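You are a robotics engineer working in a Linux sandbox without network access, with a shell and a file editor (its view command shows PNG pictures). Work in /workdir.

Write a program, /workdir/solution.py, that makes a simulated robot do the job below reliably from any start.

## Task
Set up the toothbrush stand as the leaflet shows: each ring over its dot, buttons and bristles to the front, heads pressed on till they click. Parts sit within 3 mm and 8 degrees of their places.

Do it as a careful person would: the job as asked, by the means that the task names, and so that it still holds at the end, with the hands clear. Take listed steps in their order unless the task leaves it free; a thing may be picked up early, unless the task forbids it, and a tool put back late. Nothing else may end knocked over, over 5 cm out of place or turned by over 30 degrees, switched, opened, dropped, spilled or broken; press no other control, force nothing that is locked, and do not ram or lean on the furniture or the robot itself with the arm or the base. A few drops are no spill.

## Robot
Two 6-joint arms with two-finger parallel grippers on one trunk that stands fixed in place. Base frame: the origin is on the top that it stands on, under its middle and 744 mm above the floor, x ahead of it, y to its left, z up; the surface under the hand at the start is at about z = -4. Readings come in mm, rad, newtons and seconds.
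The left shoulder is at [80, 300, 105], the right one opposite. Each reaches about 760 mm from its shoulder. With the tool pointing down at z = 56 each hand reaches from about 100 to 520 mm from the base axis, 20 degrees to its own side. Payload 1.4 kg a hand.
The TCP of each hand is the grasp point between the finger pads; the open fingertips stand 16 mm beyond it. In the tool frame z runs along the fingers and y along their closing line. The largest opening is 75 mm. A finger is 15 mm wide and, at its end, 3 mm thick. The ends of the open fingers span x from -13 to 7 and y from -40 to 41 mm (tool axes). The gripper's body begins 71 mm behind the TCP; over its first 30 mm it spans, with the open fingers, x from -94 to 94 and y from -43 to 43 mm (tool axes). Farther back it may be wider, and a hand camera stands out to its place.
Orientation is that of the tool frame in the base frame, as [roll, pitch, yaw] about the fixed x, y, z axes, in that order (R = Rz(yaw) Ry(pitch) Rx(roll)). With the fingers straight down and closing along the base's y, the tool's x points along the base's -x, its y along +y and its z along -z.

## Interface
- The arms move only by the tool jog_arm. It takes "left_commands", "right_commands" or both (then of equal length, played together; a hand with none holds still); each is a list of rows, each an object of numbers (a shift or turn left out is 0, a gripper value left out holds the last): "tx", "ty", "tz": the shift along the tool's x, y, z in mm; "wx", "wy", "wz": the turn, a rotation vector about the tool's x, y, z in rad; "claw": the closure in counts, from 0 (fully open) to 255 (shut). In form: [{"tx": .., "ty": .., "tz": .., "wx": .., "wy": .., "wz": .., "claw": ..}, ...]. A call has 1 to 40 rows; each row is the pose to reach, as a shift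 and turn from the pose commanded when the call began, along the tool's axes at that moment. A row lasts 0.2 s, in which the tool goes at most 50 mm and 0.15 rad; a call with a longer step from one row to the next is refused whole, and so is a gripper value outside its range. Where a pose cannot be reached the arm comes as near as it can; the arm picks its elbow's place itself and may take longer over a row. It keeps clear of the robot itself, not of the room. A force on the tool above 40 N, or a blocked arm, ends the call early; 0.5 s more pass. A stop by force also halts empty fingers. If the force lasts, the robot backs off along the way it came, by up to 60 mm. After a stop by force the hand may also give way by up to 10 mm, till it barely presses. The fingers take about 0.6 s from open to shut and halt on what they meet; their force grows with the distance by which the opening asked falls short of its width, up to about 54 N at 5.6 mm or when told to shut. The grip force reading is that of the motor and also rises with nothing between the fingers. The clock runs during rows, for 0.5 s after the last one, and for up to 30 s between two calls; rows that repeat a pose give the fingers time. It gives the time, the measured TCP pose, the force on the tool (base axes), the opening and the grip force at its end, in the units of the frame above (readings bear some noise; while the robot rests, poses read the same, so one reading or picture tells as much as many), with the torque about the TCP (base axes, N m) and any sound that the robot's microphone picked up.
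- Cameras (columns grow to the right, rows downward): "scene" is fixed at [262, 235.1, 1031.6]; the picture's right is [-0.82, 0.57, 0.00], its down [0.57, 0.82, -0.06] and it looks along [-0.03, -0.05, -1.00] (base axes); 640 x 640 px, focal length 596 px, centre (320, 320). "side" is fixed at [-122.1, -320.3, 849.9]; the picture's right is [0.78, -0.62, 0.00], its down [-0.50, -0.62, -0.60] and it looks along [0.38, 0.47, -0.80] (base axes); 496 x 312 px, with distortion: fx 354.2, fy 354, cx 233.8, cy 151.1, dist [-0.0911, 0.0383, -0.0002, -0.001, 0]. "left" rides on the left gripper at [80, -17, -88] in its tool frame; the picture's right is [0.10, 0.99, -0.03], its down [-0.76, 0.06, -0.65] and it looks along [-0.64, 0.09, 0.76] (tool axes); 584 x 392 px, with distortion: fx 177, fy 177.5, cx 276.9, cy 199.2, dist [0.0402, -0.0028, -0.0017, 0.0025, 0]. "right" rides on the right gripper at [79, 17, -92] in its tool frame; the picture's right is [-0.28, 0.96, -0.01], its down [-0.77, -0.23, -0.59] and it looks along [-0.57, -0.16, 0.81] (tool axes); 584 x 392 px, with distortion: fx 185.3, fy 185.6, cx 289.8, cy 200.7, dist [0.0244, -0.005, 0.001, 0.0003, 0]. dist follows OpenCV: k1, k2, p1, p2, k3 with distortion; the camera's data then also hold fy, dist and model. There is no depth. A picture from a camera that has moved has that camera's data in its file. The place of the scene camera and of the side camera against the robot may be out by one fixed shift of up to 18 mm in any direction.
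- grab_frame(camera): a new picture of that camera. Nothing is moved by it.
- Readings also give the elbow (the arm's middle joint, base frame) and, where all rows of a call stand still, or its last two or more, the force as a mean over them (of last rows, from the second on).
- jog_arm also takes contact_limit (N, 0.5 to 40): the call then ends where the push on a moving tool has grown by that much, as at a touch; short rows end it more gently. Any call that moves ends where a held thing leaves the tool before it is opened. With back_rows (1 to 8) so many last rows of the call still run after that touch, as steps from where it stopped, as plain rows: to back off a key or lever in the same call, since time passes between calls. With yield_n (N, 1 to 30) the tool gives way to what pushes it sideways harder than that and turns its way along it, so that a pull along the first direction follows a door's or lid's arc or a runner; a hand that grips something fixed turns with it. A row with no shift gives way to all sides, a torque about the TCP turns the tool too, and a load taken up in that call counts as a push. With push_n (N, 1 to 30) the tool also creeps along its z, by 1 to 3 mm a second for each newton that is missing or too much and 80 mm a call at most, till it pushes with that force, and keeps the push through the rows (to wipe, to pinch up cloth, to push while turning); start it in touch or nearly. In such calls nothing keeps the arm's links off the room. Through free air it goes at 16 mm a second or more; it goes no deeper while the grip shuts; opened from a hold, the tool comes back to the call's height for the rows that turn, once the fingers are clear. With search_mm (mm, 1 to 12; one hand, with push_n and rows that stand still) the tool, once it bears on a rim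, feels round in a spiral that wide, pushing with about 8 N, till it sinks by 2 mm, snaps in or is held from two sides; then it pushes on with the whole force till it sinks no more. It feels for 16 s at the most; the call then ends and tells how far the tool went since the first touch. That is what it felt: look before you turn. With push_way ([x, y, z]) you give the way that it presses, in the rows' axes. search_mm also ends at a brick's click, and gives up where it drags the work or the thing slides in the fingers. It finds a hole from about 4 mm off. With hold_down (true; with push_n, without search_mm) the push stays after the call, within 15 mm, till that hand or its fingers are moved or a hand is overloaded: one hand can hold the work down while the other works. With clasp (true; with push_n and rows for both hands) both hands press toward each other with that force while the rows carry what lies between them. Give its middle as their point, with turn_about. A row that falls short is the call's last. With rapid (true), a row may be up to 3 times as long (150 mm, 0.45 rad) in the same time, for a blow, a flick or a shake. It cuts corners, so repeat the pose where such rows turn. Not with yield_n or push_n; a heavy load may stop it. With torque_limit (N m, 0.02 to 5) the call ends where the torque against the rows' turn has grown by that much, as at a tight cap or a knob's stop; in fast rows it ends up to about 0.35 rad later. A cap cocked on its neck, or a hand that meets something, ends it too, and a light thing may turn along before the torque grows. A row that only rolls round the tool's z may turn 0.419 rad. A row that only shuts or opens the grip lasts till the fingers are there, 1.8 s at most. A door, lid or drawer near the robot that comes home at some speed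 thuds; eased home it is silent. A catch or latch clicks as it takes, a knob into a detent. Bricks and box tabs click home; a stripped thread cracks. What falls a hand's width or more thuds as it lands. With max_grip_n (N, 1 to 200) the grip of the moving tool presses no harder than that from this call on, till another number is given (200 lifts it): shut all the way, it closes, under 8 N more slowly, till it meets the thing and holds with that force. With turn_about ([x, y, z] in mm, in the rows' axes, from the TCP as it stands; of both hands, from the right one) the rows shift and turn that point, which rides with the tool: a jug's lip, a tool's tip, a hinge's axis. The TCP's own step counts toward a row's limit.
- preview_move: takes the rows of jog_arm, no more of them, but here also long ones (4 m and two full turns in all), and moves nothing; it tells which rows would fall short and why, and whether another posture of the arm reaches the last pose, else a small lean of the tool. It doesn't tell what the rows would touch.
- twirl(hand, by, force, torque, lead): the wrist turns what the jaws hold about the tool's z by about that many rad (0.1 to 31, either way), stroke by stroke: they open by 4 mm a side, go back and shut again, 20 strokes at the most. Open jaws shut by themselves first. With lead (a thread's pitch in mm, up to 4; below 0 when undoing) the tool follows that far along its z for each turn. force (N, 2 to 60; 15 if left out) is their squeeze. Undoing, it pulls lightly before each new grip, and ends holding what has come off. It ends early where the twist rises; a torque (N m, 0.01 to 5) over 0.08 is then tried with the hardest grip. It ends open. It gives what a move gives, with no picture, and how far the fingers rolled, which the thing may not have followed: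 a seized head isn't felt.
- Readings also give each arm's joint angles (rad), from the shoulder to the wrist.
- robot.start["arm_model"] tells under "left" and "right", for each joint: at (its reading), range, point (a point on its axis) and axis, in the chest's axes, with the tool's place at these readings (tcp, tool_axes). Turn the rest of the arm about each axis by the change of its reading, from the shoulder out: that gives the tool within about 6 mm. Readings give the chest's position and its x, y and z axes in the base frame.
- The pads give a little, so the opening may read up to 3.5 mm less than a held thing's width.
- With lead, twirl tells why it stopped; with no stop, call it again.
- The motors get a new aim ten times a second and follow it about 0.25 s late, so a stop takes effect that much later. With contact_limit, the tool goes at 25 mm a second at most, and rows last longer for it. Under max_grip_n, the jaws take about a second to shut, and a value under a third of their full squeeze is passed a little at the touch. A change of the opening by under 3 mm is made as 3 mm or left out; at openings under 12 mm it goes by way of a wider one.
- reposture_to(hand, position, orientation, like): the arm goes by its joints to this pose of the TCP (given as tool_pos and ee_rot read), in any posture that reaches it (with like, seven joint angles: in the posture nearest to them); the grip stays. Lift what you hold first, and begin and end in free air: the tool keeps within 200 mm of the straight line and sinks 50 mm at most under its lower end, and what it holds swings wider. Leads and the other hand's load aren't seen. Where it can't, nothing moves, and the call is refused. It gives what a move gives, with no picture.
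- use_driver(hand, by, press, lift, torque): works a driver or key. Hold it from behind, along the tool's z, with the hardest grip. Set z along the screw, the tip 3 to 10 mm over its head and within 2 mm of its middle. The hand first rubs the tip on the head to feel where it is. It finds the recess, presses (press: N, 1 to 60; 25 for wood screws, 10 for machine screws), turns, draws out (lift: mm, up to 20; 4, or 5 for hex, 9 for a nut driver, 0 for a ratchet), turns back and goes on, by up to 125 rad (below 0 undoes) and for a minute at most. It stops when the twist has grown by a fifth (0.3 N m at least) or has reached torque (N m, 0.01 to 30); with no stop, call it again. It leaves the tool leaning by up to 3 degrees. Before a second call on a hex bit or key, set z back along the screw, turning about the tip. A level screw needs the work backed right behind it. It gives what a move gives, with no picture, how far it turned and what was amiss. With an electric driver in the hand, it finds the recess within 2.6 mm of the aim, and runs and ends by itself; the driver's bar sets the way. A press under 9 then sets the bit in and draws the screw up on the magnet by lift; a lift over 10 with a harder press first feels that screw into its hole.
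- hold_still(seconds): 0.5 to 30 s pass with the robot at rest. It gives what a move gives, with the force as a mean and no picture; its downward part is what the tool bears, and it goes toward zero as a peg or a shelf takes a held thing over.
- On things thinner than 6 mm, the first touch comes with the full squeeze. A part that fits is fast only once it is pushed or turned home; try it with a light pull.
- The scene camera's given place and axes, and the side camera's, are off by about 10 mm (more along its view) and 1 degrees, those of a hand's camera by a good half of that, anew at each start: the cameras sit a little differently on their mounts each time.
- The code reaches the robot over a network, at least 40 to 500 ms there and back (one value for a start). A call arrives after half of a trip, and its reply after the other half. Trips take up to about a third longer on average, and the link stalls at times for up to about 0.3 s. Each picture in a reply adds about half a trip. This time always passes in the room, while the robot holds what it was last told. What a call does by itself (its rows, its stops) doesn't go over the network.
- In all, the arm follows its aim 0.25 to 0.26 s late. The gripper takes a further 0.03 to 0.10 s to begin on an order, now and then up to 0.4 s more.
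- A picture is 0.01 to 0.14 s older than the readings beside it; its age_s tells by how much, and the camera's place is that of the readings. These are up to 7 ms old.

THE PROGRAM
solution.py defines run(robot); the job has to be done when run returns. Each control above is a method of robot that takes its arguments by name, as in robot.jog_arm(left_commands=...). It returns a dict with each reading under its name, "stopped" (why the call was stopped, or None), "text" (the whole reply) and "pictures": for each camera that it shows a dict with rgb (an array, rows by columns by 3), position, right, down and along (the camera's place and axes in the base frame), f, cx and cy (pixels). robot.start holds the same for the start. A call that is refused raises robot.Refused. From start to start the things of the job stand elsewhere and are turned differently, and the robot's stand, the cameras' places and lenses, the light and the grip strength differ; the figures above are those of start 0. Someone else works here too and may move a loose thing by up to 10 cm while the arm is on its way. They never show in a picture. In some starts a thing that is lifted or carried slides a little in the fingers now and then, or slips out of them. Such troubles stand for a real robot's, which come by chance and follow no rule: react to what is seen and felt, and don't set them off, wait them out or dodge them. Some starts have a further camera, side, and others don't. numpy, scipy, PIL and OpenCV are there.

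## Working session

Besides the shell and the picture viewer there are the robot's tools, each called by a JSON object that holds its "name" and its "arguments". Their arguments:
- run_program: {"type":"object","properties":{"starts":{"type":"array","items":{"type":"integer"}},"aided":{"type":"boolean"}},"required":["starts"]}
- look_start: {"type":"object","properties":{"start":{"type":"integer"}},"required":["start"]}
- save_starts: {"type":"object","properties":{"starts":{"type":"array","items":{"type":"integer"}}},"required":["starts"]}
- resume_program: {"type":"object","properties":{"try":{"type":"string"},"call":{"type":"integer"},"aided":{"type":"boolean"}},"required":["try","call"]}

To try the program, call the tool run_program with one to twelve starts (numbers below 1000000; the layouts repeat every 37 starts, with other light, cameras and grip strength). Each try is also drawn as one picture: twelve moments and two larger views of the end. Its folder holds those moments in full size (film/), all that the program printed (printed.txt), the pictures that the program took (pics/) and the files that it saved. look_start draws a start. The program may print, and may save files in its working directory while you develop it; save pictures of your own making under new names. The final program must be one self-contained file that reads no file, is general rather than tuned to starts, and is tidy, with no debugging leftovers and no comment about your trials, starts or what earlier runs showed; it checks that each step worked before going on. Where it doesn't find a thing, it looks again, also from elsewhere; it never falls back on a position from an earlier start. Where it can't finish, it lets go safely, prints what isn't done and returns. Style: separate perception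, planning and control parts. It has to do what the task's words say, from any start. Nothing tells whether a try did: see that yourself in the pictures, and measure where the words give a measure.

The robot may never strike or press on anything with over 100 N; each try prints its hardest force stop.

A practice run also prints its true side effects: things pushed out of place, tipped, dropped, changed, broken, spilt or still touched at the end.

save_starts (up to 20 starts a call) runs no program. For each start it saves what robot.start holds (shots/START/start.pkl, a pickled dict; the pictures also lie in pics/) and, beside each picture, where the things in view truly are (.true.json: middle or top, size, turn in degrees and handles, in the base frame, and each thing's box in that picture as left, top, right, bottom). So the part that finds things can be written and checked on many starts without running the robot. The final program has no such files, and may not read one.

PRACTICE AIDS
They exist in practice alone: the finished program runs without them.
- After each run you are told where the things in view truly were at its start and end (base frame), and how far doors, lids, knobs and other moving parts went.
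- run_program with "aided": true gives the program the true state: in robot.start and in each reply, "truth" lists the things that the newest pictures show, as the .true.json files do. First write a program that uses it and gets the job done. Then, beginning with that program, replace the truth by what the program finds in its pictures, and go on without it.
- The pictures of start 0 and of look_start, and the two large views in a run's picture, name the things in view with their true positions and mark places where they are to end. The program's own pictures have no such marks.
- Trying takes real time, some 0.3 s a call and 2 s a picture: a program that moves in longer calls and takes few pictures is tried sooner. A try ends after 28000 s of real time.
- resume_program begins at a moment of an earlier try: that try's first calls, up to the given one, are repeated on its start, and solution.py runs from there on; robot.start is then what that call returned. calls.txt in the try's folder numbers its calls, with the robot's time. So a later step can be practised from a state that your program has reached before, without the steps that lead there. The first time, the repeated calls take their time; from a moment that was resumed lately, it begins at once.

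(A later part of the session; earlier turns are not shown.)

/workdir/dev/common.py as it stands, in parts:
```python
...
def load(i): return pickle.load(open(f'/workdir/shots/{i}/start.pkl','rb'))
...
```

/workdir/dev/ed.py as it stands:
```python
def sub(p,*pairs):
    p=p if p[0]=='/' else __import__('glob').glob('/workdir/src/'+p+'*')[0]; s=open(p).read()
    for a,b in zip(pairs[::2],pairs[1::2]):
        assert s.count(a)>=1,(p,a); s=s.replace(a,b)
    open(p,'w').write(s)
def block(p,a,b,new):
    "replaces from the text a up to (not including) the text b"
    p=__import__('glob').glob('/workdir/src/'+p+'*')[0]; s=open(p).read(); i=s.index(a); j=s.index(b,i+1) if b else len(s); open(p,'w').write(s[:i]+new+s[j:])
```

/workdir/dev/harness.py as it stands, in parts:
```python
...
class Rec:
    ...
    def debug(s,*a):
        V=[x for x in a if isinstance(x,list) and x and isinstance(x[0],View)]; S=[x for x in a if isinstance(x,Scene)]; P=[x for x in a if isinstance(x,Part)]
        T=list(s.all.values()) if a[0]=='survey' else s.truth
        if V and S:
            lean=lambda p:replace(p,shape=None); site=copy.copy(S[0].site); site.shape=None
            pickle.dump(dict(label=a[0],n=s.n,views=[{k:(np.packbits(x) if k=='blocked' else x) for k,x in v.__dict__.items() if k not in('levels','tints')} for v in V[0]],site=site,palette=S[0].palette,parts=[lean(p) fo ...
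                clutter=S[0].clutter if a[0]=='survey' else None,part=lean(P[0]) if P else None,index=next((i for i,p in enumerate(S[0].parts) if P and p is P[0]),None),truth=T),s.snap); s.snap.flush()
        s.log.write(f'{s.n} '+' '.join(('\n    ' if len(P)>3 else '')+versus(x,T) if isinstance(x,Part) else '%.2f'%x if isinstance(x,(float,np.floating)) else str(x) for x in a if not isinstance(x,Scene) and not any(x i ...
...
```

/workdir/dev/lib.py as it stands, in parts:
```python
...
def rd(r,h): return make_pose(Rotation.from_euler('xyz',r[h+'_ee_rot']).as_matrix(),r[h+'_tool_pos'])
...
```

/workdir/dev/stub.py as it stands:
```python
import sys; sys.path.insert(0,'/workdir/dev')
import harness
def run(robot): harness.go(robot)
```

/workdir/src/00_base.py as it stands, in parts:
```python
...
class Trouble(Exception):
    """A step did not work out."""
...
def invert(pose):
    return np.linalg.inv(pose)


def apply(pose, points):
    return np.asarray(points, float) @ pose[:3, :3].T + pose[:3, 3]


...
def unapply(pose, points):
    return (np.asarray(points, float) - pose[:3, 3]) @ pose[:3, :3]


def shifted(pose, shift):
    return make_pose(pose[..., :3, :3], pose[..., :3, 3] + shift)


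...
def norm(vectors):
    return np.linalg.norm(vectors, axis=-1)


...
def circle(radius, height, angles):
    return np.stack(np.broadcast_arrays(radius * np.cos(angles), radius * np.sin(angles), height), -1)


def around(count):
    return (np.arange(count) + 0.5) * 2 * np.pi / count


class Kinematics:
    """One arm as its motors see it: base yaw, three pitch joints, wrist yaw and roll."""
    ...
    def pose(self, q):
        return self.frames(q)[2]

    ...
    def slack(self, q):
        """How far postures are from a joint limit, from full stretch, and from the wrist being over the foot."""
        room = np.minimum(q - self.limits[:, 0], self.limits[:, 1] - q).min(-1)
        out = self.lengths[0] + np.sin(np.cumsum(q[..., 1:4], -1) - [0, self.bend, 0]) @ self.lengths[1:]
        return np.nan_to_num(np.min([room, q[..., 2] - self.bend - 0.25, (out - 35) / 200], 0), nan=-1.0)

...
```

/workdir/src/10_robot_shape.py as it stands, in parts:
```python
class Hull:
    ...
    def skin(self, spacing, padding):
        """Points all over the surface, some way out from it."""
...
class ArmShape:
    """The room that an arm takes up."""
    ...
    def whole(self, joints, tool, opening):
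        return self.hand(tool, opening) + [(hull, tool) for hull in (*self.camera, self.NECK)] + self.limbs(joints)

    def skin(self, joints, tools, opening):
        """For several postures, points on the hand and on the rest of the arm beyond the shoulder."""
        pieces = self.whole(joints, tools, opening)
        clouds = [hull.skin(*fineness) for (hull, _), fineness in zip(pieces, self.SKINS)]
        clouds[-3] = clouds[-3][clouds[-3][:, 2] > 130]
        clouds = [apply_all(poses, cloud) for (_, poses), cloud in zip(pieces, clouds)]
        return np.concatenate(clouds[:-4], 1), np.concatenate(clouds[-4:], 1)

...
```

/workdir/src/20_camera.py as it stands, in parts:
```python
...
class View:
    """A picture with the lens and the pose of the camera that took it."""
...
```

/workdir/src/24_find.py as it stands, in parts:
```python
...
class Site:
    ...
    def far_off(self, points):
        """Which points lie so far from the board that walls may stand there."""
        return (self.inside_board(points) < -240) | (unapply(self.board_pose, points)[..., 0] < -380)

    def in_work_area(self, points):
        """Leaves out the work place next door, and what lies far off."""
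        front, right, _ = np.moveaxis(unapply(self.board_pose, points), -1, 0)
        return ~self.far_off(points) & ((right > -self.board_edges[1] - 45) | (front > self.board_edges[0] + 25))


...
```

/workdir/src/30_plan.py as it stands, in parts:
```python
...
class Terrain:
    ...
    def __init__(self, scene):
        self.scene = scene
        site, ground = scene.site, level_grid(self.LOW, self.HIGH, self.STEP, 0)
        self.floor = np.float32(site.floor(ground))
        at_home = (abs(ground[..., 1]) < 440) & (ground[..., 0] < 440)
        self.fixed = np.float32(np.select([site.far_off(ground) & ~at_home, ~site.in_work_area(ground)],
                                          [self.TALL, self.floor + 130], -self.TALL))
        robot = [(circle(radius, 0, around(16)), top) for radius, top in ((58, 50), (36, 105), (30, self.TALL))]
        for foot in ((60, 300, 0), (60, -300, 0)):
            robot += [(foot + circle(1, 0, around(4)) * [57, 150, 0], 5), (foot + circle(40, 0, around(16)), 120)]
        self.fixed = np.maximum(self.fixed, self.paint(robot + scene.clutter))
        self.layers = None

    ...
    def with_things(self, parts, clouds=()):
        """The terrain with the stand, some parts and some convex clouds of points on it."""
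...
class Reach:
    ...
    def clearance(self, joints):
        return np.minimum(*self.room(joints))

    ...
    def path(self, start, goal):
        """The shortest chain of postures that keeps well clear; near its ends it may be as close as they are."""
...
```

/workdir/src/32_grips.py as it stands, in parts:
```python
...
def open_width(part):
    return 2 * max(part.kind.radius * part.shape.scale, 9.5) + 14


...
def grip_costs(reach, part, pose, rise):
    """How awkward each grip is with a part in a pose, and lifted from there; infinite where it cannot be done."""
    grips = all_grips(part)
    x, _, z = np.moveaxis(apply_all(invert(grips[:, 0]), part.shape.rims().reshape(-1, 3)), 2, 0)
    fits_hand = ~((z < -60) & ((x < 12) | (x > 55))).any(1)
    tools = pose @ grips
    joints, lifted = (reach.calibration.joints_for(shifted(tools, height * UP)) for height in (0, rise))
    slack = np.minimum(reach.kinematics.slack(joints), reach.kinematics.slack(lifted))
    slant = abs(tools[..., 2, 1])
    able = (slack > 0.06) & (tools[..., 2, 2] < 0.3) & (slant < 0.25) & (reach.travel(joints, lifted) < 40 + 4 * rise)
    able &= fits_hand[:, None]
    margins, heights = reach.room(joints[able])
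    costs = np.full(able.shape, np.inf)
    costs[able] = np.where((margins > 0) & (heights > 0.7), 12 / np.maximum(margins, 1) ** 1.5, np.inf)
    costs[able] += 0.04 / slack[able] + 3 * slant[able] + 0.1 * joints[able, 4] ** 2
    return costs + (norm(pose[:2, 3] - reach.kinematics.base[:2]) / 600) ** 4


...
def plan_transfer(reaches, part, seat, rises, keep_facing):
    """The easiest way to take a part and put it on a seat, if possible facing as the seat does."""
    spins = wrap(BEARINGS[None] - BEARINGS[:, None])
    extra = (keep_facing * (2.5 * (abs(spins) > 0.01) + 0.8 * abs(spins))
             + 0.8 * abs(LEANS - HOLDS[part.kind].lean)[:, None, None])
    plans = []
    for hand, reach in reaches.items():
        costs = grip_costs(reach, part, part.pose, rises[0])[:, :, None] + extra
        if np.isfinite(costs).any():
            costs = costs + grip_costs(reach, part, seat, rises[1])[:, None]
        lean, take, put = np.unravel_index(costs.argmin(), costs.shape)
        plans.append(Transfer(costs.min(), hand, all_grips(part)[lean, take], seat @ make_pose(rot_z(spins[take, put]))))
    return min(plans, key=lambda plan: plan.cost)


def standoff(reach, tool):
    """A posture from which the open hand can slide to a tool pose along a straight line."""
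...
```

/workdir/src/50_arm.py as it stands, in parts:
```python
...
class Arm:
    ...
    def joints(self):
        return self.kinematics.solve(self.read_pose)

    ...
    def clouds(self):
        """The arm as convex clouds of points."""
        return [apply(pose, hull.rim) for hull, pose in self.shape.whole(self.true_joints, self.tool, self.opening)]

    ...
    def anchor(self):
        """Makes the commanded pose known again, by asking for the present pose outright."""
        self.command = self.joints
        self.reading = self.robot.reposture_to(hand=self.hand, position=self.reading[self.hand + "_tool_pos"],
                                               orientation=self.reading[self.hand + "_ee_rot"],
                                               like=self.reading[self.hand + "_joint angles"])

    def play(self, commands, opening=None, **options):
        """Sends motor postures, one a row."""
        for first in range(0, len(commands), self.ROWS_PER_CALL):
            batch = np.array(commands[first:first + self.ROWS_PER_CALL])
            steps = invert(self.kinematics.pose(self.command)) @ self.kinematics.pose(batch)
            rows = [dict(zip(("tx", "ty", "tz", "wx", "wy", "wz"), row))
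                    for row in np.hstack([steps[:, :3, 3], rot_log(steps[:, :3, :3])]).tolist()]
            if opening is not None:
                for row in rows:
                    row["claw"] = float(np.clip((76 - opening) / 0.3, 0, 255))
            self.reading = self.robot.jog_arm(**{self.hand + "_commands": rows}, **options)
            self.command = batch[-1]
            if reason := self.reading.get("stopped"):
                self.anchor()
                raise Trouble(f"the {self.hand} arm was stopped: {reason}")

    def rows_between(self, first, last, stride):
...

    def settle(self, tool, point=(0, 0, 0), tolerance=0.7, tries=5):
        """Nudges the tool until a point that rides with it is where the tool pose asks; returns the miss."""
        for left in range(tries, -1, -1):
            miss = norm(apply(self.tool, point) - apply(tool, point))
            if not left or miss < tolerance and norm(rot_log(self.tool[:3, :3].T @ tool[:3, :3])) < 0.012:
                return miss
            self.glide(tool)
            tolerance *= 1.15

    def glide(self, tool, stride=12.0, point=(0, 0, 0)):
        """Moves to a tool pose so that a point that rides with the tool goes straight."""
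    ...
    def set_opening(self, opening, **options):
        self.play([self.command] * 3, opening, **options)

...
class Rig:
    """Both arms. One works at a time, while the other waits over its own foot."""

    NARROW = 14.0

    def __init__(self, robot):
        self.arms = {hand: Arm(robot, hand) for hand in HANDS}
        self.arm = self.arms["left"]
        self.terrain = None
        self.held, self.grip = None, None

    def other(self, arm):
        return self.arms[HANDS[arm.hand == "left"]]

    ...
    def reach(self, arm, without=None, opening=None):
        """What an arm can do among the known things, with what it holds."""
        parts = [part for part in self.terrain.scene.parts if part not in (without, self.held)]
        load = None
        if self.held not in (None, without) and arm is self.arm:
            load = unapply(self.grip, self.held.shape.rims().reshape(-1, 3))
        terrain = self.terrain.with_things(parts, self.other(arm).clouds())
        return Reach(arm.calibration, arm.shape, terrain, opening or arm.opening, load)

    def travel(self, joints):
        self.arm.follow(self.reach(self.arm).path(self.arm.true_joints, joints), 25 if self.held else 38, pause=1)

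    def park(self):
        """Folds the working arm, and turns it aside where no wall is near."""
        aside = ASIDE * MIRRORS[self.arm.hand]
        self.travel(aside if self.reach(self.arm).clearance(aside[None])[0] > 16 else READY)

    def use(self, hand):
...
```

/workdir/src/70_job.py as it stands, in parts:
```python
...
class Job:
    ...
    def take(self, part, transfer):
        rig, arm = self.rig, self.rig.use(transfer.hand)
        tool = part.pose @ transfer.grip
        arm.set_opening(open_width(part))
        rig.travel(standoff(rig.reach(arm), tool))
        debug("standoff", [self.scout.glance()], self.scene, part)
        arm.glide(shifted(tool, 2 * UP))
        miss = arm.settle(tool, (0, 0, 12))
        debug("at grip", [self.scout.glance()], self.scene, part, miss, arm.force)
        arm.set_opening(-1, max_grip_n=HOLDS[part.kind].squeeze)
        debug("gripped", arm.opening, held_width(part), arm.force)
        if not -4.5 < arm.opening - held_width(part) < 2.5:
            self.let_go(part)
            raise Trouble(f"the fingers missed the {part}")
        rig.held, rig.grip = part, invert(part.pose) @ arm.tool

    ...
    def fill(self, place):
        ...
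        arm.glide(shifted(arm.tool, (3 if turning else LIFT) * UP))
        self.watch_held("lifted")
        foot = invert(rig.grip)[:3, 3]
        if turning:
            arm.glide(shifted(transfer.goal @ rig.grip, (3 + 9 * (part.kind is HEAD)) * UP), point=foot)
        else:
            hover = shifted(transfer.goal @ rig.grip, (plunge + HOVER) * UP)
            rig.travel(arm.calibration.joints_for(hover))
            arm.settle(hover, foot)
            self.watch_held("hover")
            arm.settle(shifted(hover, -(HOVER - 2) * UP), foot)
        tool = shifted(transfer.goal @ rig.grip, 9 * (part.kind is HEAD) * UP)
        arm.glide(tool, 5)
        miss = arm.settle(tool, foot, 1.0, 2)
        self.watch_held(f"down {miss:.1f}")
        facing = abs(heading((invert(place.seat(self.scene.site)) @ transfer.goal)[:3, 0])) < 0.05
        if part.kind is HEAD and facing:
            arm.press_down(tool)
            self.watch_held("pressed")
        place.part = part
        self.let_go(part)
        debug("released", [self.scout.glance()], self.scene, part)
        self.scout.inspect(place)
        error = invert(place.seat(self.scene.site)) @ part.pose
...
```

{"name": "run_program", "arguments": {"starts": [4], "aided": true}}

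```text
start 4: the program ran to its end; ended at 270 s after 104 calls; force stops 0; side effects: none; picture: runs/017_start4/film.png
truly, at the start (base frame, mm): toothbrush handle middle [269.0, 348.0, 79.0], turned -47.0 degrees; pink ring middle [311.0, 244.0, 12.0], turned 162.0 degrees; brush cover middle [-6.0, -128.0, 12.0], turned 7.0 degrees; toothbrush handle middle [338.0, 337.0, 79.0], turned -31.0 degrees; teal ring middle [266.0, 244.0, 12.0], turned 25.0 degrees; brush cover middle [118.0, -29.0, 12.0], turned -53.0 degrees; toothbrush handle middle [406.0, 326.0, 79.0], turned 91.0 degrees; yellow ring middle [416.0, 235.0, 12.0], turned -95.0 degrees; brush cover middle [337.0, -186.0, 21.0], turned -1.0 degrees; mint rinsing cup middle [369.0, -6.0, 44.0], turned 26.0 degrees; mint rinsing cup middle [435.0, -179.0, 44.0], turned -173.0 degrees; brush head middle [179.0, -204.0, 42.0], turned -66.0 degrees; brush head middle [262.0, -225.0, 42.0], turned -54.0 degrees; brush head middle [316.0, -220.0, 42.0], turned -44.0 degrees; toothbrush work board middle [420.0, 29.0, 10.0], turned -99.0 degrees; toothbrush stand middle [265.0, 53.0, 26.0], turned -99.0 degrees
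truly, at the end (base frame, mm): toothbrush handle middle [269.0, 348.0, 79.0], turned -47.0 degrees; pink ring middle [311.0, 244.0, 12.0], turned 162.0 degrees; brush cover middle [-6.0, -128.0, 12.0], turned 7.0 degrees; toothbrush handle middle [338.0, 337.0, 79.0], turned -31.0 degrees; teal ring middle [266.0, 244.0, 12.0], turned 25.0 degrees; brush cover middle [118.0, -29.0, 12.0], turned -53.0 degrees; toothbrush handle middle [406.0, 326.0, 79.0], turned 91.0 degrees; yellow ring middle [416.0, 235.0, 12.0], turned -95.0 degrees; brush cover middle [337.0, -186.0, 21.0], turned -1.0 degrees; mint rinsing cup middle [369.0, -6.0, 44.0], turned 26.0 degrees; mint rinsing cup middle [435.0, -179.0, 44.0], turned -173.0 degrees; brush head middle [179.0, -204.0, 42.0], turned -66.0 degrees; brush head middle [262.0, -225.0, 42.0], turned -54.0 degrees; brush head middle [316.0, -220.0, 42.0], turned -44.0 degrees; toothbrush stand middle [265.0, 53.0, 26.0], turned -99.0 degrees; toothbrush work board middle [420.0, 29.0, 10.0], turned -99.0 degrees
plain [[0.4, 0.3, 0.7, 0.7, 0.6, 0.4], [0.9, 0.9, 1.2, 1.1, 0.6, 1.2]] z 0.9 shake 0.0
plain [[0.5, 0.7, 0.6, 0.9, 1.0, 1.4], [1.1, 0.6, 0.2, 0.6, 0.6, 0.5]] z 1.6 shake 0.0
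(1.5, 0.3) [[1.3, 0.4, 0.3, 0.3, 1.0, 0.5], [2.0, 0.3, 1.3, 2.0, 0.5, 0.7]] z 1.5 shake 1.3
(1.5, 0.3) [[0.7, 1.7, 2.2, 0.4, 0.5, 1.1], [1.3, 1.0, 1.6, 1.9, 0.4, 0.4]] z 1.4 shake 0.8
(2, 0.1) [[0.7, 0.0, 1.9, 1.2, 0.6, 1.2], [2.0, 1.0, 1.8, 1.0, 0.3, 0.9]] z 0.8 shake 0.3
(2, 0.1) [[2.9, 1.0, 0.5, 1.4, 0.7, 0.6], [1.3, 1.1, 1.4, 0.6, 0.1, 0.8]] z 2.9 shake 0.9
```

```bash
cd /workdir && cp dev/stub.py solution.py && python3 - <<'E'
import sys; sys.path.insert(0,'dev')
from ed import *
sub('50','''            if reason := self.reading.get("stopped"):
                self.anchor()
                raise Trouble(f"the {self.hand} arm was stopped: {reason}")
''','''            reasons = [text for key, text in self.reading.items() if text and (key == "stopped" or "out of reach" in key)]
            if reasons:
                self.anchor()
                raise Trouble(f"the {self.hand} arm was stopped: {reasons[0]}")
''','''        terrain = self.terrain.with_things(parts, self.other(arm).clouds())
''','''        padding = circle(self.ARM_GAP, self.ARM_GAP, around(8))[:, None]
        terrain = self.terrain.with_things(parts, [np.vstack(cloud + padding) for cloud in self.other(arm).clouds()])
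''',"NARROW = 14.0","NARROW, ARM_GAP = 14.0, 75.0",
'''        aside = ASIDE * MIRRORS[self.arm.hand]
        self.travel(aside if self.reach(self.arm).clearance(aside[None])[0] > 16 else READY)
''','''        postures = np.linspace(ASIDE, READY, 5) * MIRRORS[self.arm.hand]
        self.travel(postures[self.reach(self.arm).clearance(postures).argmax()])
''')
sub('30','''np.select([site.far_off(ground) & ~at_home, ~site.in_work_area(ground)],
                                          [self.TALL, self.floor + 130], -self.TALL))''','''np.select([site.far_off(ground) & ~at_home & ~site.next_door(ground),
                                           ~site.in_work_area(ground)], [self.TALL, self.floor + 130], -self.TALL))''')
sub('24','''    def in_work_area(self, points):
        """Leaves out the work place next door, and what lies far off."""
        front, right, _ = np.moveaxis(unapply(self.board_pose, points), -1, 0)
        return ~self.far_off(points) & ((right > -self.board_edges[1] - 45) | (front > self.board_edges[0] + 25))
''','''    def next_door(self, points):
        """Which points lie left of the board, where the table goes on to the next work place."""
        front, right, _ = np.moveaxis(unapply(self.board_pose, points), -1, 0)
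        return (right < -self.board_edges[1] - 45) & (front > -190)

    def in_work_area(self, points):
        before_board = unapply(self.board_pose, points)[..., 0] > self.board_edges[0] + 25
        return ~self.far_off(points) & (before_board | ~self.next_door(points))
''')
sub('32','''np.where((margins > 0) & (heights > 0.7), 12 / np.maximum(margins, 1) ** 1.5, np.inf)
    costs[able] += 0.04 / slack[able] + 3 * slant[able] + 0.1 * joints[able, 4] ** 2
    return costs + (norm(pose[:2, 3] - reach.kinematics.base[:2]) / 600) ** 4''','''np.where((margins > 0) & (heights > -0.8), 12 / np.maximum(margins, 1) ** 1.5, np.inf)
    costs[able] += 0.4 * np.maximum(1.5 - heights, 0) + 0.04 / slack[able] + 3 * slant[able] + 0.4 * joints[able, 4] ** 4
    return costs + (norm(pose[:2, 3] - reach.kinematics.base[:2]) / 530) ** 6''',"(2.5 * (abs(spins) > 0.01) + 0.8","(1.8 * (abs(spins) > 0.01) + 0.8")
block('70',"        arm.set_opening(open_width(part))\n        rig.travel","        debug(\"standoff\"",'''        if arm.opening > open_width(part) + 3:
            arm.set_opening(open_width(part))
        rig.travel(standoff(rig.reach(arm, opening=open_width(part)), tool))
        arm.set_opening(open_width(part))
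''')
sub('70',"-4.5 < arm","-7 < arm",'''            arm.settle(hover, foot)
''','',"arm.settle(shifted(hover, -(HOVER - 2) * UP), foot)\n",'''arm.glide(shifted(hover, -(HOVER - 6) * UP))
            debug("entry", arm.settle(shifted(hover, -(HOVER - 2.5) * UP), foot))
            arm.glide(shifted(hover, -(HOVER + 2) * UP))
''','''        facing = abs(''','''        if miss > 5:
            raise SystemError("jam")
        facing = abs(''')
sub('50',"miss = norm(apply(self.tool, point) - apply(tool, point))","miss = norm((apply(self.tool, point) - apply(tool, point)) * [1, 1, 0.7])","tolerance=0.7, tries=5","tolerance=0.8, tries=7","< 0.012:","< 0.02 * tolerance:")
E
cd dev; python3 - <<'E'
from harness import *
s=load(4); P=[]
for h,q in (('left',READY),('right',np.array([1.42,.67,1.2,1.3,1.18,1.52]))):
    k=Kinematics(s,h); sh=ArmShape(k,invert(rd(s,h))@View(h,s['pictures'][h]).pose); P.append([apply(p,u.skin(10,0)) for u,p in sh.whole(q,k.pose(q),40)])
print(np.array([[norm(a[:,None]-b).min() for b in P[1][5:]] for a in P[0][5:]]).round())
E
(while true; do free -m | awk 'NR==2{print $3}'; pgrep -fc robot_link; sleep 30; done > /tmp/mem.txt 2>&1 &)
```

```text
[[174. 168. 277. 234. 184. 400. 163. 164.]
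 [138. 124. 255. 192. 133. 335.  98.  98.]
 [166. 144. 224. 173. 106. 334.  99.  98.]
 [182. 160. 236. 186. 118. 346. 110. 111.]
 [172. 158. 290. 224. 161. 350. 115. 116.]
 [128. 116. 101. 112.  95. 323. 109.  92.]
 [262. 237. 282. 249. 162. 329. 115. 115.]
 [200. 182. 310. 240. 167. 346. 117. 117.]]
```

```bash
cd /workdir && sed -i 's/NARROW, ARM_GAP = 14.0, 75.0/NARROW, ARM_GAP = 14.0, 112.0/' src/50_arm.py
```

```text
(no output)
```

{"name": "run_program", "arguments": {"starts": [1,2,4,5,9,20], "aided": true}}

```text
start 1: the program ran to its end; ended at 512 s after 240 calls; force stops 0; side effects: none; picture: runs/018_start1/film.png
truly, at the start (base frame, mm): toothbrush handle middle [136.0, 474.0, 78.0], turned 79.0 degrees; pink ring middle [232.0, 404.0, 8.0], turned 146.0 degrees; brush cover middle [126.0, -64.0, 8.0], turned -10.0 degrees; toothbrush handle middle [206.0, 492.0, 78.0], turned -111.0 degrees; teal ring middle [150.0, 363.0, 8.0], turned 141.0 degrees; brush cover middle [245.0, -196.0, 8.0], turned -86.0 degrees; toothbrush handle middle [276.0, 510.0, 78.0], turned 144.0 degrees; yellow ring middle [298.0, 402.0, 8.0], turned -159.0 degrees; brush cover middle [465.0, 46.0, 17.0], turned 176.0 degrees; mint rinsing cup middle [393.0, 217.0, 41.0], turned -118.0 degrees; mint rinsing cup middle [416.0, 148.0, 41.0], turned 122.0 degrees; brush head middle [277.0, -100.0, 39.0], turned -120.0 degrees; brush head middle [364.0, -77.0, 39.0], turned -99.0 degrees; brush head middle [429.0, -63.0, 39.0], turned -61.0 degrees; blue pyjama shorts middle [430.0, -331.0, 28.0], its own corners (two of the hem, then the upper outer ends) [[432.0, -379.0, -4.0], [545.0, -344.0, -4.0], [531.0, -235.0, 0.0], [380.0, -247.0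, -2.0]], the middle of its top edge [499.0, -291.0, -4.0], 19% lying open; toothbrush work board middle [412.0, 232.0, 6.0], turned -76.0 degrees
truly, at the end (base frame, mm): toothbrush handle middle [277.0, 142.0, 95.0], turned -76.0 degrees; pink ring middle [232.0, 404.0, 8.0], turned 146.0 degrees; brush cover middle [126.0, -64.0, 8.0], turned -10.0 degrees; toothbrush handle middle [250.0, 246.0, 95.0], turned -76.0 degrees; teal ring middle [150.0, 363.0, 8.0], turned 141.0 degrees; brush cover middle [245.0, -196.0, 8.0], turned -86.0 degrees; toothbrush handle middle [264.0, 194.0, 95.0], turned -75.0 degrees; yellow ring middle [277.0, 141.0, 146.0], turned -175.0 degrees; brush cover middle [465.0, 46.0, 17.0], turned 176.0 degrees; mint rinsing cup middle [393.0, 217.0, 41.0], turned -118.0 degrees; mint rinsing cup middle [416.0, 148.0, 41.0], turned 122.0 degrees; brush head middle [277.0, -100.0, 39.0], turned -120.0 degrees; brush head middle [364.0, -77.0, 39.0], turned -99.0 degrees; brush head middle [429.0, -63.0, 39.0], turned -61.0 degrees; toothbrush stand middle [253.0, 191.0, 23.0], turned -76.0 degrees; green coupling middle [65.0, 636.0, 12.0], turned -85.0 degrees
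[230] teal ring (middle): the left arm was stopped: row 9 (row 9: the arm would meet the robot's body; short by 4.0 mm and 0.0 rad)
                 ~~~~~~~~~~~~~~~~~^^^^^
           ~~~~~~~~~~~~^^
Refused: it found no way there; nothing moved

calls 239 cpu 58 real 684 mem 426

start 2: the program ran to its end; ended at 1042 s after 454 calls; force stops 0; side effects: teeth cover is still touched; picture: runs/018_start2/film.png
truly, at the start (base frame, mm): toothbrush handle middle [315.0, 372.0, 73.0], turned -168.0 degrees; pink ring middle [341.0, 267.0, 4.0], turned -19.0 degrees; brush cover middle [138.0, -93.0, 5.0], turned -30.0 degrees; toothbrush handle middle [386.0, 359.0, 73.0], turned -128.0 degrees; teal ring middle [290.0, 309.0, 4.0], turned 9.0 degrees; brush cover middle [328.0, -155.0, 13.0], turned -136.0 degrees; toothbrush handle middle [456.0, 346.0, 73.0], turned 137.0 degrees; yellow ring middle [456.0, 255.0, 4.0], turned 163.0 degrees; brush cover middle [369.0, -123.0, 13.0], turned 20.0 degrees; mint rinsing cup middle [498.0, 136.0, 37.0], turned -112.0 degrees; mint rinsing cup middle [431.0, -50.0, 37.0], turned 59.0 degrees; brush head middle [210.0, -201.0, 35.0], turned -146.0 degrees; brush head middle [286.0, -207.0, 35.0], turned -127.0 degrees; brush head middle [354.0, -256.0, 35.0], turned -107.0 degrees; blue pyjama shorts middle [245.0, -479.0, 24.0], its own corners (two of the hem, then the upper outer ends) [[226.0, -524.0, -8.0], [344.0, -540.0, -7.0], [377.0, -435.0, -4.0], [234.0, -383.0, -6.0]], the middle of its top edge [324.0, -472.0, -7.0], 19% lying open; toothbrush stand middle [304.0, 68.0, 19.0], turned -100.0 degrees
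truly, at the end (base frame, mm): toothbrush handle middle [315.0, 66.0, 91.0], turned -100.0 degrees; pink ring middle [396.0, 222.0, 4.0], turned -22.0 degrees; brush cover middle [176.0, -135.0, 11.0], turned 4.0 degrees; toothbrush handle middle [309.0, 11.0, 91.0], turned -100.0 degrees; teal ring middle [315.0, 66.0, 141.0], turned -82.0 degrees; brush cover middle [313.0, 66.0, 205.0], turned -126.0 degrees; toothbrush handle middle [324.0, 119.0, 91.0], turned -100.0 degrees; yellow ring middle [311.0, 8.0, 141.0], turned 123.0 degrees; brush cover middle [304.0, 2.0, 211.0], turned -51.0 degrees; mint rinsing cup middle [498.0, 136.0, 37.0], turned -112.0 degrees; mint rinsing cup middle [431.0, -50.0, 37.0], turned 59.0 degrees; brush head middle [210.0, -201.0, 35.0], turned -146.0 degrees; brush head middle [313.0, 66.0, 180.0], turned -99.0 degrees; brush head middle [307.0, -6.0, 186.0], turned -95.0 degrees; toothbrush stand middle [304.0, 68.0, 19.0], turned -100.0 degrees; blue pyjama shorts middle [245.0, -479.0, 24.0], its own corners (two of the hem, then the upper outer ends) [[226.0, -524.0, -8.0], [344.0, -540.0, -7.0], [377.0, -435.0, -4.0], [234.0, -383.0, -6.0]], the middle of its top edge [324.0, -472.0, -7.0], 19% lying open
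[242] pink ring (left): the fingers missed the pink ring
[256] pink ring (left): the fingers missed the pink ring
[398] blue cover (middle): the left arm was stopped: stopped in row 7 (left hand): the held thing left the tool; the commanded pose is now the measured one
    ~~~~~~~~~~~~~~^^
  File "/workdir/src/70_job.py", line 110, in run
    self.fill(place)
    ~~~~~~~~~^^^^^^^
  File "/workdir/src/70_job.py", line 89, in fill
    raise SystemError("jam")
SystemError: jam

calls 454 cpu 71 real 1454 mem 413

start 4: the program ran to its end; ended at 467 s after 213 calls; force stops 0; side effects: teeth ring teal is still touched; picture: runs/018_start4/film.png
truly, at the start (base frame, mm): toothbrush handle middle [269.0, 348.0, 79.0], turned -47.0 degrees; pink ring middle [311.0, 244.0, 12.0], turned 162.0 degrees; brush cover middle [-6.0, -128.0, 12.0], turned 7.0 degrees; toothbrush handle middle [338.0, 337.0, 79.0], turned -31.0 degrees; teal ring middle [266.0, 244.0, 12.0], turned 25.0 degrees; brush cover middle [118.0, -29.0, 12.0], turned -53.0 degrees; toothbrush handle middle [406.0, 326.0, 79.0], turned 91.0 degrees; yellow ring middle [416.0, 235.0, 12.0], turned -95.0 degrees; brush cover middle [337.0, -186.0, 21.0], turned -1.0 degrees; mint rinsing cup middle [369.0, -6.0, 44.0], turned 26.0 degrees; mint rinsing cup middle [435.0, -179.0, 44.0], turned -173.0 degrees; brush head middle [179.0, -204.0, 42.0], turned -66.0 degrees; brush head middle [262.0, -225.0, 42.0], turned -54.0 degrees; brush head middle [316.0, -220.0, 42.0], turned -44.0 degrees; toothbrush work board middle [420.0, 29.0, 10.0], turned -99.0 degrees; toothbrush stand middle [265.0, 53.0, 26.0], turned -99.0 degrees
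truly, at the end (base frame, mm): toothbrush handle middle [267.0, 1.0, 96.0], turned -99.0 degrees; pink ring middle [311.0, 244.0, 12.0], turned 162.0 degrees; brush cover middle [-6.0, -128.0, 12.0], turned 7.0 degrees; toothbrush handle middle [282.0, 50.0, 96.0], turned -100.0 degrees; teal ring middle [294.0, 44.0, 171.0], turned 114.0 degrees; brush cover middle [118.0, -29.0, 12.0], turned -53.0 degrees; toothbrush handle middle [283.0, 103.0, 96.0], turned -100.0 degrees; yellow ring middle [421.0, 124.0, 12.0], turned -52.0 degrees; brush cover middle [337.0, -186.0, 21.0], turned -1.0 degrees; mint rinsing cup middle [369.0, -6.0, 44.0], turned 26.0 degrees; mint rinsing cup middle [435.0, -179.0, 44.0], turned -173.0 degrees; brush head middle [179.0, -204.0, 42.0], turned -66.0 degrees; brush head middle [262.0, -225.0, 42.0], turned -54.0 degrees; brush head middle [317.0, -220.0, 42.0], turned -44.0 degrees; toothbrush stand middle [265.0, 53.0, 26.0], turned -99.0 degrees; toothbrush work board middle [420.0, 29.0, 10.0], turned -99.0 degrees
[184] yellow ring (right): the left arm was stopped: stopped in row 12 (left hand): the held thing left the tool; the commanded pose is now the measured one
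[185] yellow ring (right): none found
    ~~~~~~~~~~~~~~^^
  File "/workdir/src/70_job.py", line 110, in run
    self.fill(place)
    ~~~~~~~~~^^^^^^^
  File "/workdir/src/70_job.py", line 89, in fill
    raise SystemError("jam")
SystemError: jam

calls 213 cpu 53 real 641 mem 420

start 5: the program ran to its end; ended at 832 s after 383 calls; force stops 0; side effects: teeth cover is still touched; picture: runs/018_start5/film.png
truly, at the start (base frame, mm): toothbrush handle middle [327.0, 415.0, 78.0], turned -34.0 degrees; pink ring middle [364.0, 318.0, 8.0], turned 149.0 degrees; brush cover middle [63.0, -142.0, 8.0], turned -142.0 degrees; toothbrush handle middle [399.0, 403.0, 78.0], turned 169.0 degrees; teal ring middle [437.0, 344.0, 8.0], turned 145.0 degrees; brush cover middle [319.0, -149.0, 17.0], turned 123.0 degrees; toothbrush handle middle [470.0, 390.0, 78.0], turned -155.0 degrees; yellow ring middle [303.0, 336.0, 8.0], turned 64.0 degrees; brush cover middle [470.0, -179.0, 17.0], turned 68.0 degrees; mint rinsing cup middle [503.0, 269.0, 41.0], turned 173.0 degrees; mint rinsing cup middle [397.0, -29.0, 41.0], turned -100.0 degrees; brush head middle [237.0, -182.0, 39.0], turned -85.0 degrees; brush head middle [284.0, -181.0, 39.0], turned -131.0 degrees; brush head middle [386.0, -201.0, 39.0], turned -92.0 degrees; green coupling middle [330.0, 590.0, 12.0], turned -109.0 degrees; blue pyjama shorts middle [265.0, -441.0, 28.0], its own corners (two of the hem, then the upper outer ends) [[247.0, -486.0, -4.0], [364.0, -501.0, -4.0], [397.0, -396.0, -1.0], [254.0, -345.0, -2.0]], the middle of its top edge [344.0, -433.0, -4.0], 19% lying open
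truly, at the end (base frame, mm): toothbrush handle middle [320.0, 52.0, 96.0], turned -102.0 degrees; pink ring middle [350.0, 151.0, 147.0], turned 115.0 degrees; brush cover middle [63.0, -142.0, 8.0], turned -142.0 degrees; toothbrush handle middle [329.0, 105.0, 96.0], turned -100.0 degrees; teal ring middle [329.0, 106.0, 146.0], turned 69.0 degrees; brush cover middle [359.0, 147.0, 237.0], turned -157.0 degrees; toothbrush handle middle [345.0, 155.0, 96.0], turned -102.0 degrees; yellow ring middle [319.0, 52.0, 146.0], turned 54.0 degrees; brush cover middle [470.0, -179.0, 17.0], turned 68.0 degrees; mint rinsing cup middle [503.0, 269.0, 41.0], turned 173.0 degrees; mint rinsing cup middle [397.0, -29.0, 41.0], turned -100.0 degrees; brush head middle [237.0, -182.0, 39.0], turned -85.0 degrees; brush head middle [284.0, -181.0, 39.0], turned -131.0 degrees; brush head middle [352.0, 149.0, 187.0], turned -101.0 degrees; toothbrush stand middle [318.0, 107.0, 23.0], turned -100.0 degrees; blue pyjama shorts middle [265.0, -441.0, 28.0], its own corners (two of the hem, then the upper outer ends) [[247.0, -486.0, -4.0], [364.0, -501.0, -4.0], [397.0, -396.0, -1.0], [254.0, -345.0, -2.0]], the middle of its top edge [344.0, -433.0, -4.0], 19% lying open
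[131] white handle (middle): the left arm was stopped: row 9 (row 9: joint 4 at its end (1 is at the shoulder); short by 5.0 mm and 0.0 rad)
[179] white handle (left): the left arm was stopped: row 10 (row 10: joint 4 at its end (1 is at the shoulder); short by 4.0 mm and 0.0 rad)
[341] white head (middle): no grip
[346] white head (middle): no grip
[351] white head (right): no grip
[356] white head (right): no grip
    ~~~~~~~~~~~~~~^^
  File "/workdir/src/70_job.py", line 110, in run
    self.fill(place)
    ~~~~~~~~~^^^^^^^
  File "/workdir/src/70_job.py", line 89, in fill
    raise SystemError("jam")
SystemError: jam

calls 383 cpu 72 real 1107 mem 411

start 9: the program ran to its end; ended at 719 s after 350 calls; force stops 0; side effects: teeth head is still touched; picture: runs/018_start9/film.png
truly, at the start (base frame, mm): toothbrush handle middle [231.0, 392.0, 75.0], turned 135.0 degrees; pink ring middle [219.0, 328.0, 6.0], turned -173.0 degrees; brush cover middle [337.0, -142.0, 15.0], turned -16.0 degrees; toothbrush handle middle [301.0, 391.0, 75.0], turned 64.0 degrees; teal ring middle [350.0, 321.0, 6.0], turned -59.0 degrees; brush cover middle [194.0, -26.0, 15.0], turned -176.0 degrees; toothbrush handle middle [372.0, 390.0, 75.0], turned -167.0 degrees; yellow ring middle [277.0, 302.0, 6.0], turned -100.0 degrees; brush cover middle [419.0, -105.0, 15.0], turned -37.0 degrees; mint rinsing cup middle [440.0, 189.0, 39.0], turned 158.0 degrees; mint rinsing cup middle [444.0, 21.0, 39.0], turned -101.0 degrees; brush head middle [211.0, -226.0, 37.0], turned -112.0 degrees; brush head middle [287.0, -191.0, 37.0], turned -39.0 degrees; brush head middle [340.0, -186.0, 37.0], turned -106.0 degrees; blue pyjama shorts middle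 [296.0, -456.0, 26.0], its own corners (two of the hem, then the upper outer ends) [[285.0, -503.0, -5.0], [403.0, -500.0, -5.0], [419.0, -391.0, -2.0], [270.0, -363.0, -4.0]], the middle of its top edge [373.0, -436.0, -5.0], 19% lying open; toothbrush work board middle [428.0, 91.0, 4.0], turned -91.0 degrees
truly, at the end (base frame, mm): toothbrush handle middle [280.0, 94.0, 92.0], turned -91.0 degrees; pink ring middle [281.0, 146.0, 141.0], turned -144.0 degrees; brush cover middle [337.0, -142.0, 15.0], turned -16.0 degrees; toothbrush handle middle [278.0, 41.0, 92.0], turned -91.0 degrees; teal ring middle [279.0, 94.0, 141.0], turned -82.0 degrees; brush cover middle [194.0, -26.0, 15.0], turned -176.0 degrees; toothbrush handle middle [280.0, 147.0, 92.0], turned -92.0 degrees; yellow ring middle [279.0, 41.0, 141.0], turned -86.0 degrees; brush cover middle [419.0, -105.0, 15.0], turned -37.0 degrees; mint rinsing cup middle [440.0, 189.0, 39.0], turned 158.0 degrees; mint rinsing cup middle [444.0, 21.0, 39.0], turned -101.0 degrees; brush head middle [211.0, -226.0, 41.0], turned -112.0 degrees; brush head middle [287.0, -191.0, 37.0], turned -39.0 degrees; brush head middle [280.0, 147.0, 181.0], turned -91.0 degrees; blue pyjama shorts middle [296.0, -456.0, 26.0], its own corners (two of the hem, then the upper outer ends) [[285.0, -503.0, -5.0], [403.0, -500.0, -5.0], [419.0, -391.0, -2.0], [270.0, -363.0, -4.0]], the middle of its top edge [373.0, -436.0, -5.0], 19% lying open; green coupling middle [202.0, 573.0, 10.0], turned -101.0 degrees
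[320] white head (middle): the right arm was stopped: row 2 (row 2: the arm would meet the robot's body; short by 8.0 mm and 0.017 rad)
[323] white head (middle): the right arm was stopped: row 1 (row 1: the arm would meet the robot's body; short by 25.0 mm and 0.052 rad)
[326] white head (right): the right arm was stopped: row 1 (row 1: the arm would meet the robot's body; short by 28.0 mm and 0.052 rad)
[329] white head (right): the right arm was stopped: row 1 (row 1: the arm would meet the robot's body; short by 33.0 mm and 0.07 rad)
[332] blue cover (left): the right arm was stopped: row 1 (row 1: the arm would meet the robot's body; short by 31.0 mm and 0.07 rad)
[335] blue cover (left): the right arm was stopped: row 1 (row 1: the arm would meet the robot's body; short by 32.0 mm and 0.07 rad)
[338] mint cup (right): the right arm was stopped: row 1 (row 1: the arm would meet the robot's body; short by 31.0 mm and 0.07 rad)
[341] mint cup (right): the right arm was stopped: row 1 (row 1: the arm would meet the robot's body; short by 31.0 mm and 0.07 rad)
[344] mint cup (left): the right arm was stopped: row 1 (row 1: the arm would meet the robot's body; short by 33.0 mm and 0.052 rad)
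[347] mint cup (left): the right arm was stopped: row 1 (row 1: the arm would meet the robot's body; short by 32.0 mm and 0.052 rad)
    ~~~~~~~~~~~~~~~^^^^^^^^^^^^^^^^^^^^^^^^^^^^^^^^^^^^^^^^^^^^^^^^^^^^^^^^^^^^^^^^^^^^^^^^^^^^^^^^^^^^^^^^^^^
  File "/workdir/src/50_arm.py", line 106, in follow
    self.play(rows + [command] * 3)
    ~~~~~~~~~^^^^^^^^^^^^^^^^^^^^^^
  File "/workdir/src/50_arm.py", line 84, in play
    raise Trouble(f"the {self.hand} arm was stopped: {reasons[0]}")
lib.Trouble: the right arm was stopped: row 1 (row 1: the arm would meet the robot's body; short by 31.0 mm and 0.105 rad)

calls 350 cpu 73 real 979 mem 431

start 20: the program ran to its end; ended at 768 s after 337 calls; force stops 0; side effects: none; picture: runs/018_start20/film.png
truly, at the start (base frame, mm): toothbrush handle middle [227.0, 32.0, 82.0], turned -155.0 degrees; pink ring middle [252.0, -61.0, 10.0], turned 40.0 degrees; brush cover middle [230.0, -582.0, 20.0], turned 26.0 degrees; toothbrush handle middle [302.0, 38.0, 82.0], turned -69.0 degrees; teal ring middle [285.0, -45.0, 10.0], turned 96.0 degrees; brush cover middle [240.0, -461.0, 20.0], turned -40.0 degrees; toothbrush handle middle [377.0, 44.0, 82.0], turned 129.0 degrees; yellow ring middle [389.0, -36.0, 10.0], turned 174.0 degrees; brush cover middle [420.0, -353.0, 20.0], turned -157.0 degrees; mint rinsing cup middle [427.0, -204.0, 45.0], turned 6.0 degrees; mint rinsing cup middle [492.0, -466.0, 45.0], turned 90.0 degrees; brush head middle [250.0, -595.0, 42.0], turned -85.0 degrees; brush head middle [323.0, -581.0, 42.0], turned -122.0 degrees; brush head middle [427.0, -569.0, 42.0], turned -96.0 degrees; inlet block middle [450.0, 252.0, 45.0], turned -85.0 degrees; pink coupling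 middle [330.0, 265.0, 14.0], turned -95.0 degrees
truly, at the end (base frame, mm): toothbrush handle middle [309.0, -277.0, 100.0], turned -145.0 degrees; pink ring middle [252.0, -61.0, 10.0], turned 40.0 degrees; brush cover middle [230.0, -582.0, 20.0], turned 26.0 degrees; toothbrush handle middle [313.0, -332.0, 100.0], turned -85.0 degrees; teal ring middle [285.0, -45.0, 10.0], turned 96.0 degrees; brush cover middle [240.0, -461.0, 20.0], turned -40.0 degrees; toothbrush handle middle [304.0, -221.0, 100.0], turned -86.0 degrees; yellow ring middle [389.0, -37.0, 10.0], turned 174.0 degrees; brush cover middle [420.0, -353.0, 20.0], turned -157.0 degrees; mint rinsing cup middle [288.0, -152.0, 63.0], turned 3.0 degrees; mint rinsing cup middle [308.0, -401.0, 63.0], turned -10.0 degrees; brush head middle [250.0, -595.0, 42.0], turned -85.0 degrees; brush head middle [323.0, -581.0, 42.0], turned -122.0 degrees; brush head middle [427.0, -569.0, 42.0], turned -96.0 degrees; blue coupling middle [236.0, 257.0, 14.0], turned -95.0 degrees; toothbrush stand middle [297.0, -277.0, 26.0], turned -85.0 degrees
[138] white handle (middle): there is no clear way for the arm
[254] yellow ring (right): no grip
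[259] yellow ring (right): no grip
[265] pink ring (left): no grip
[270] pink ring (left): no grip
calls 337 cpu 85 real 1011 mem 421
```

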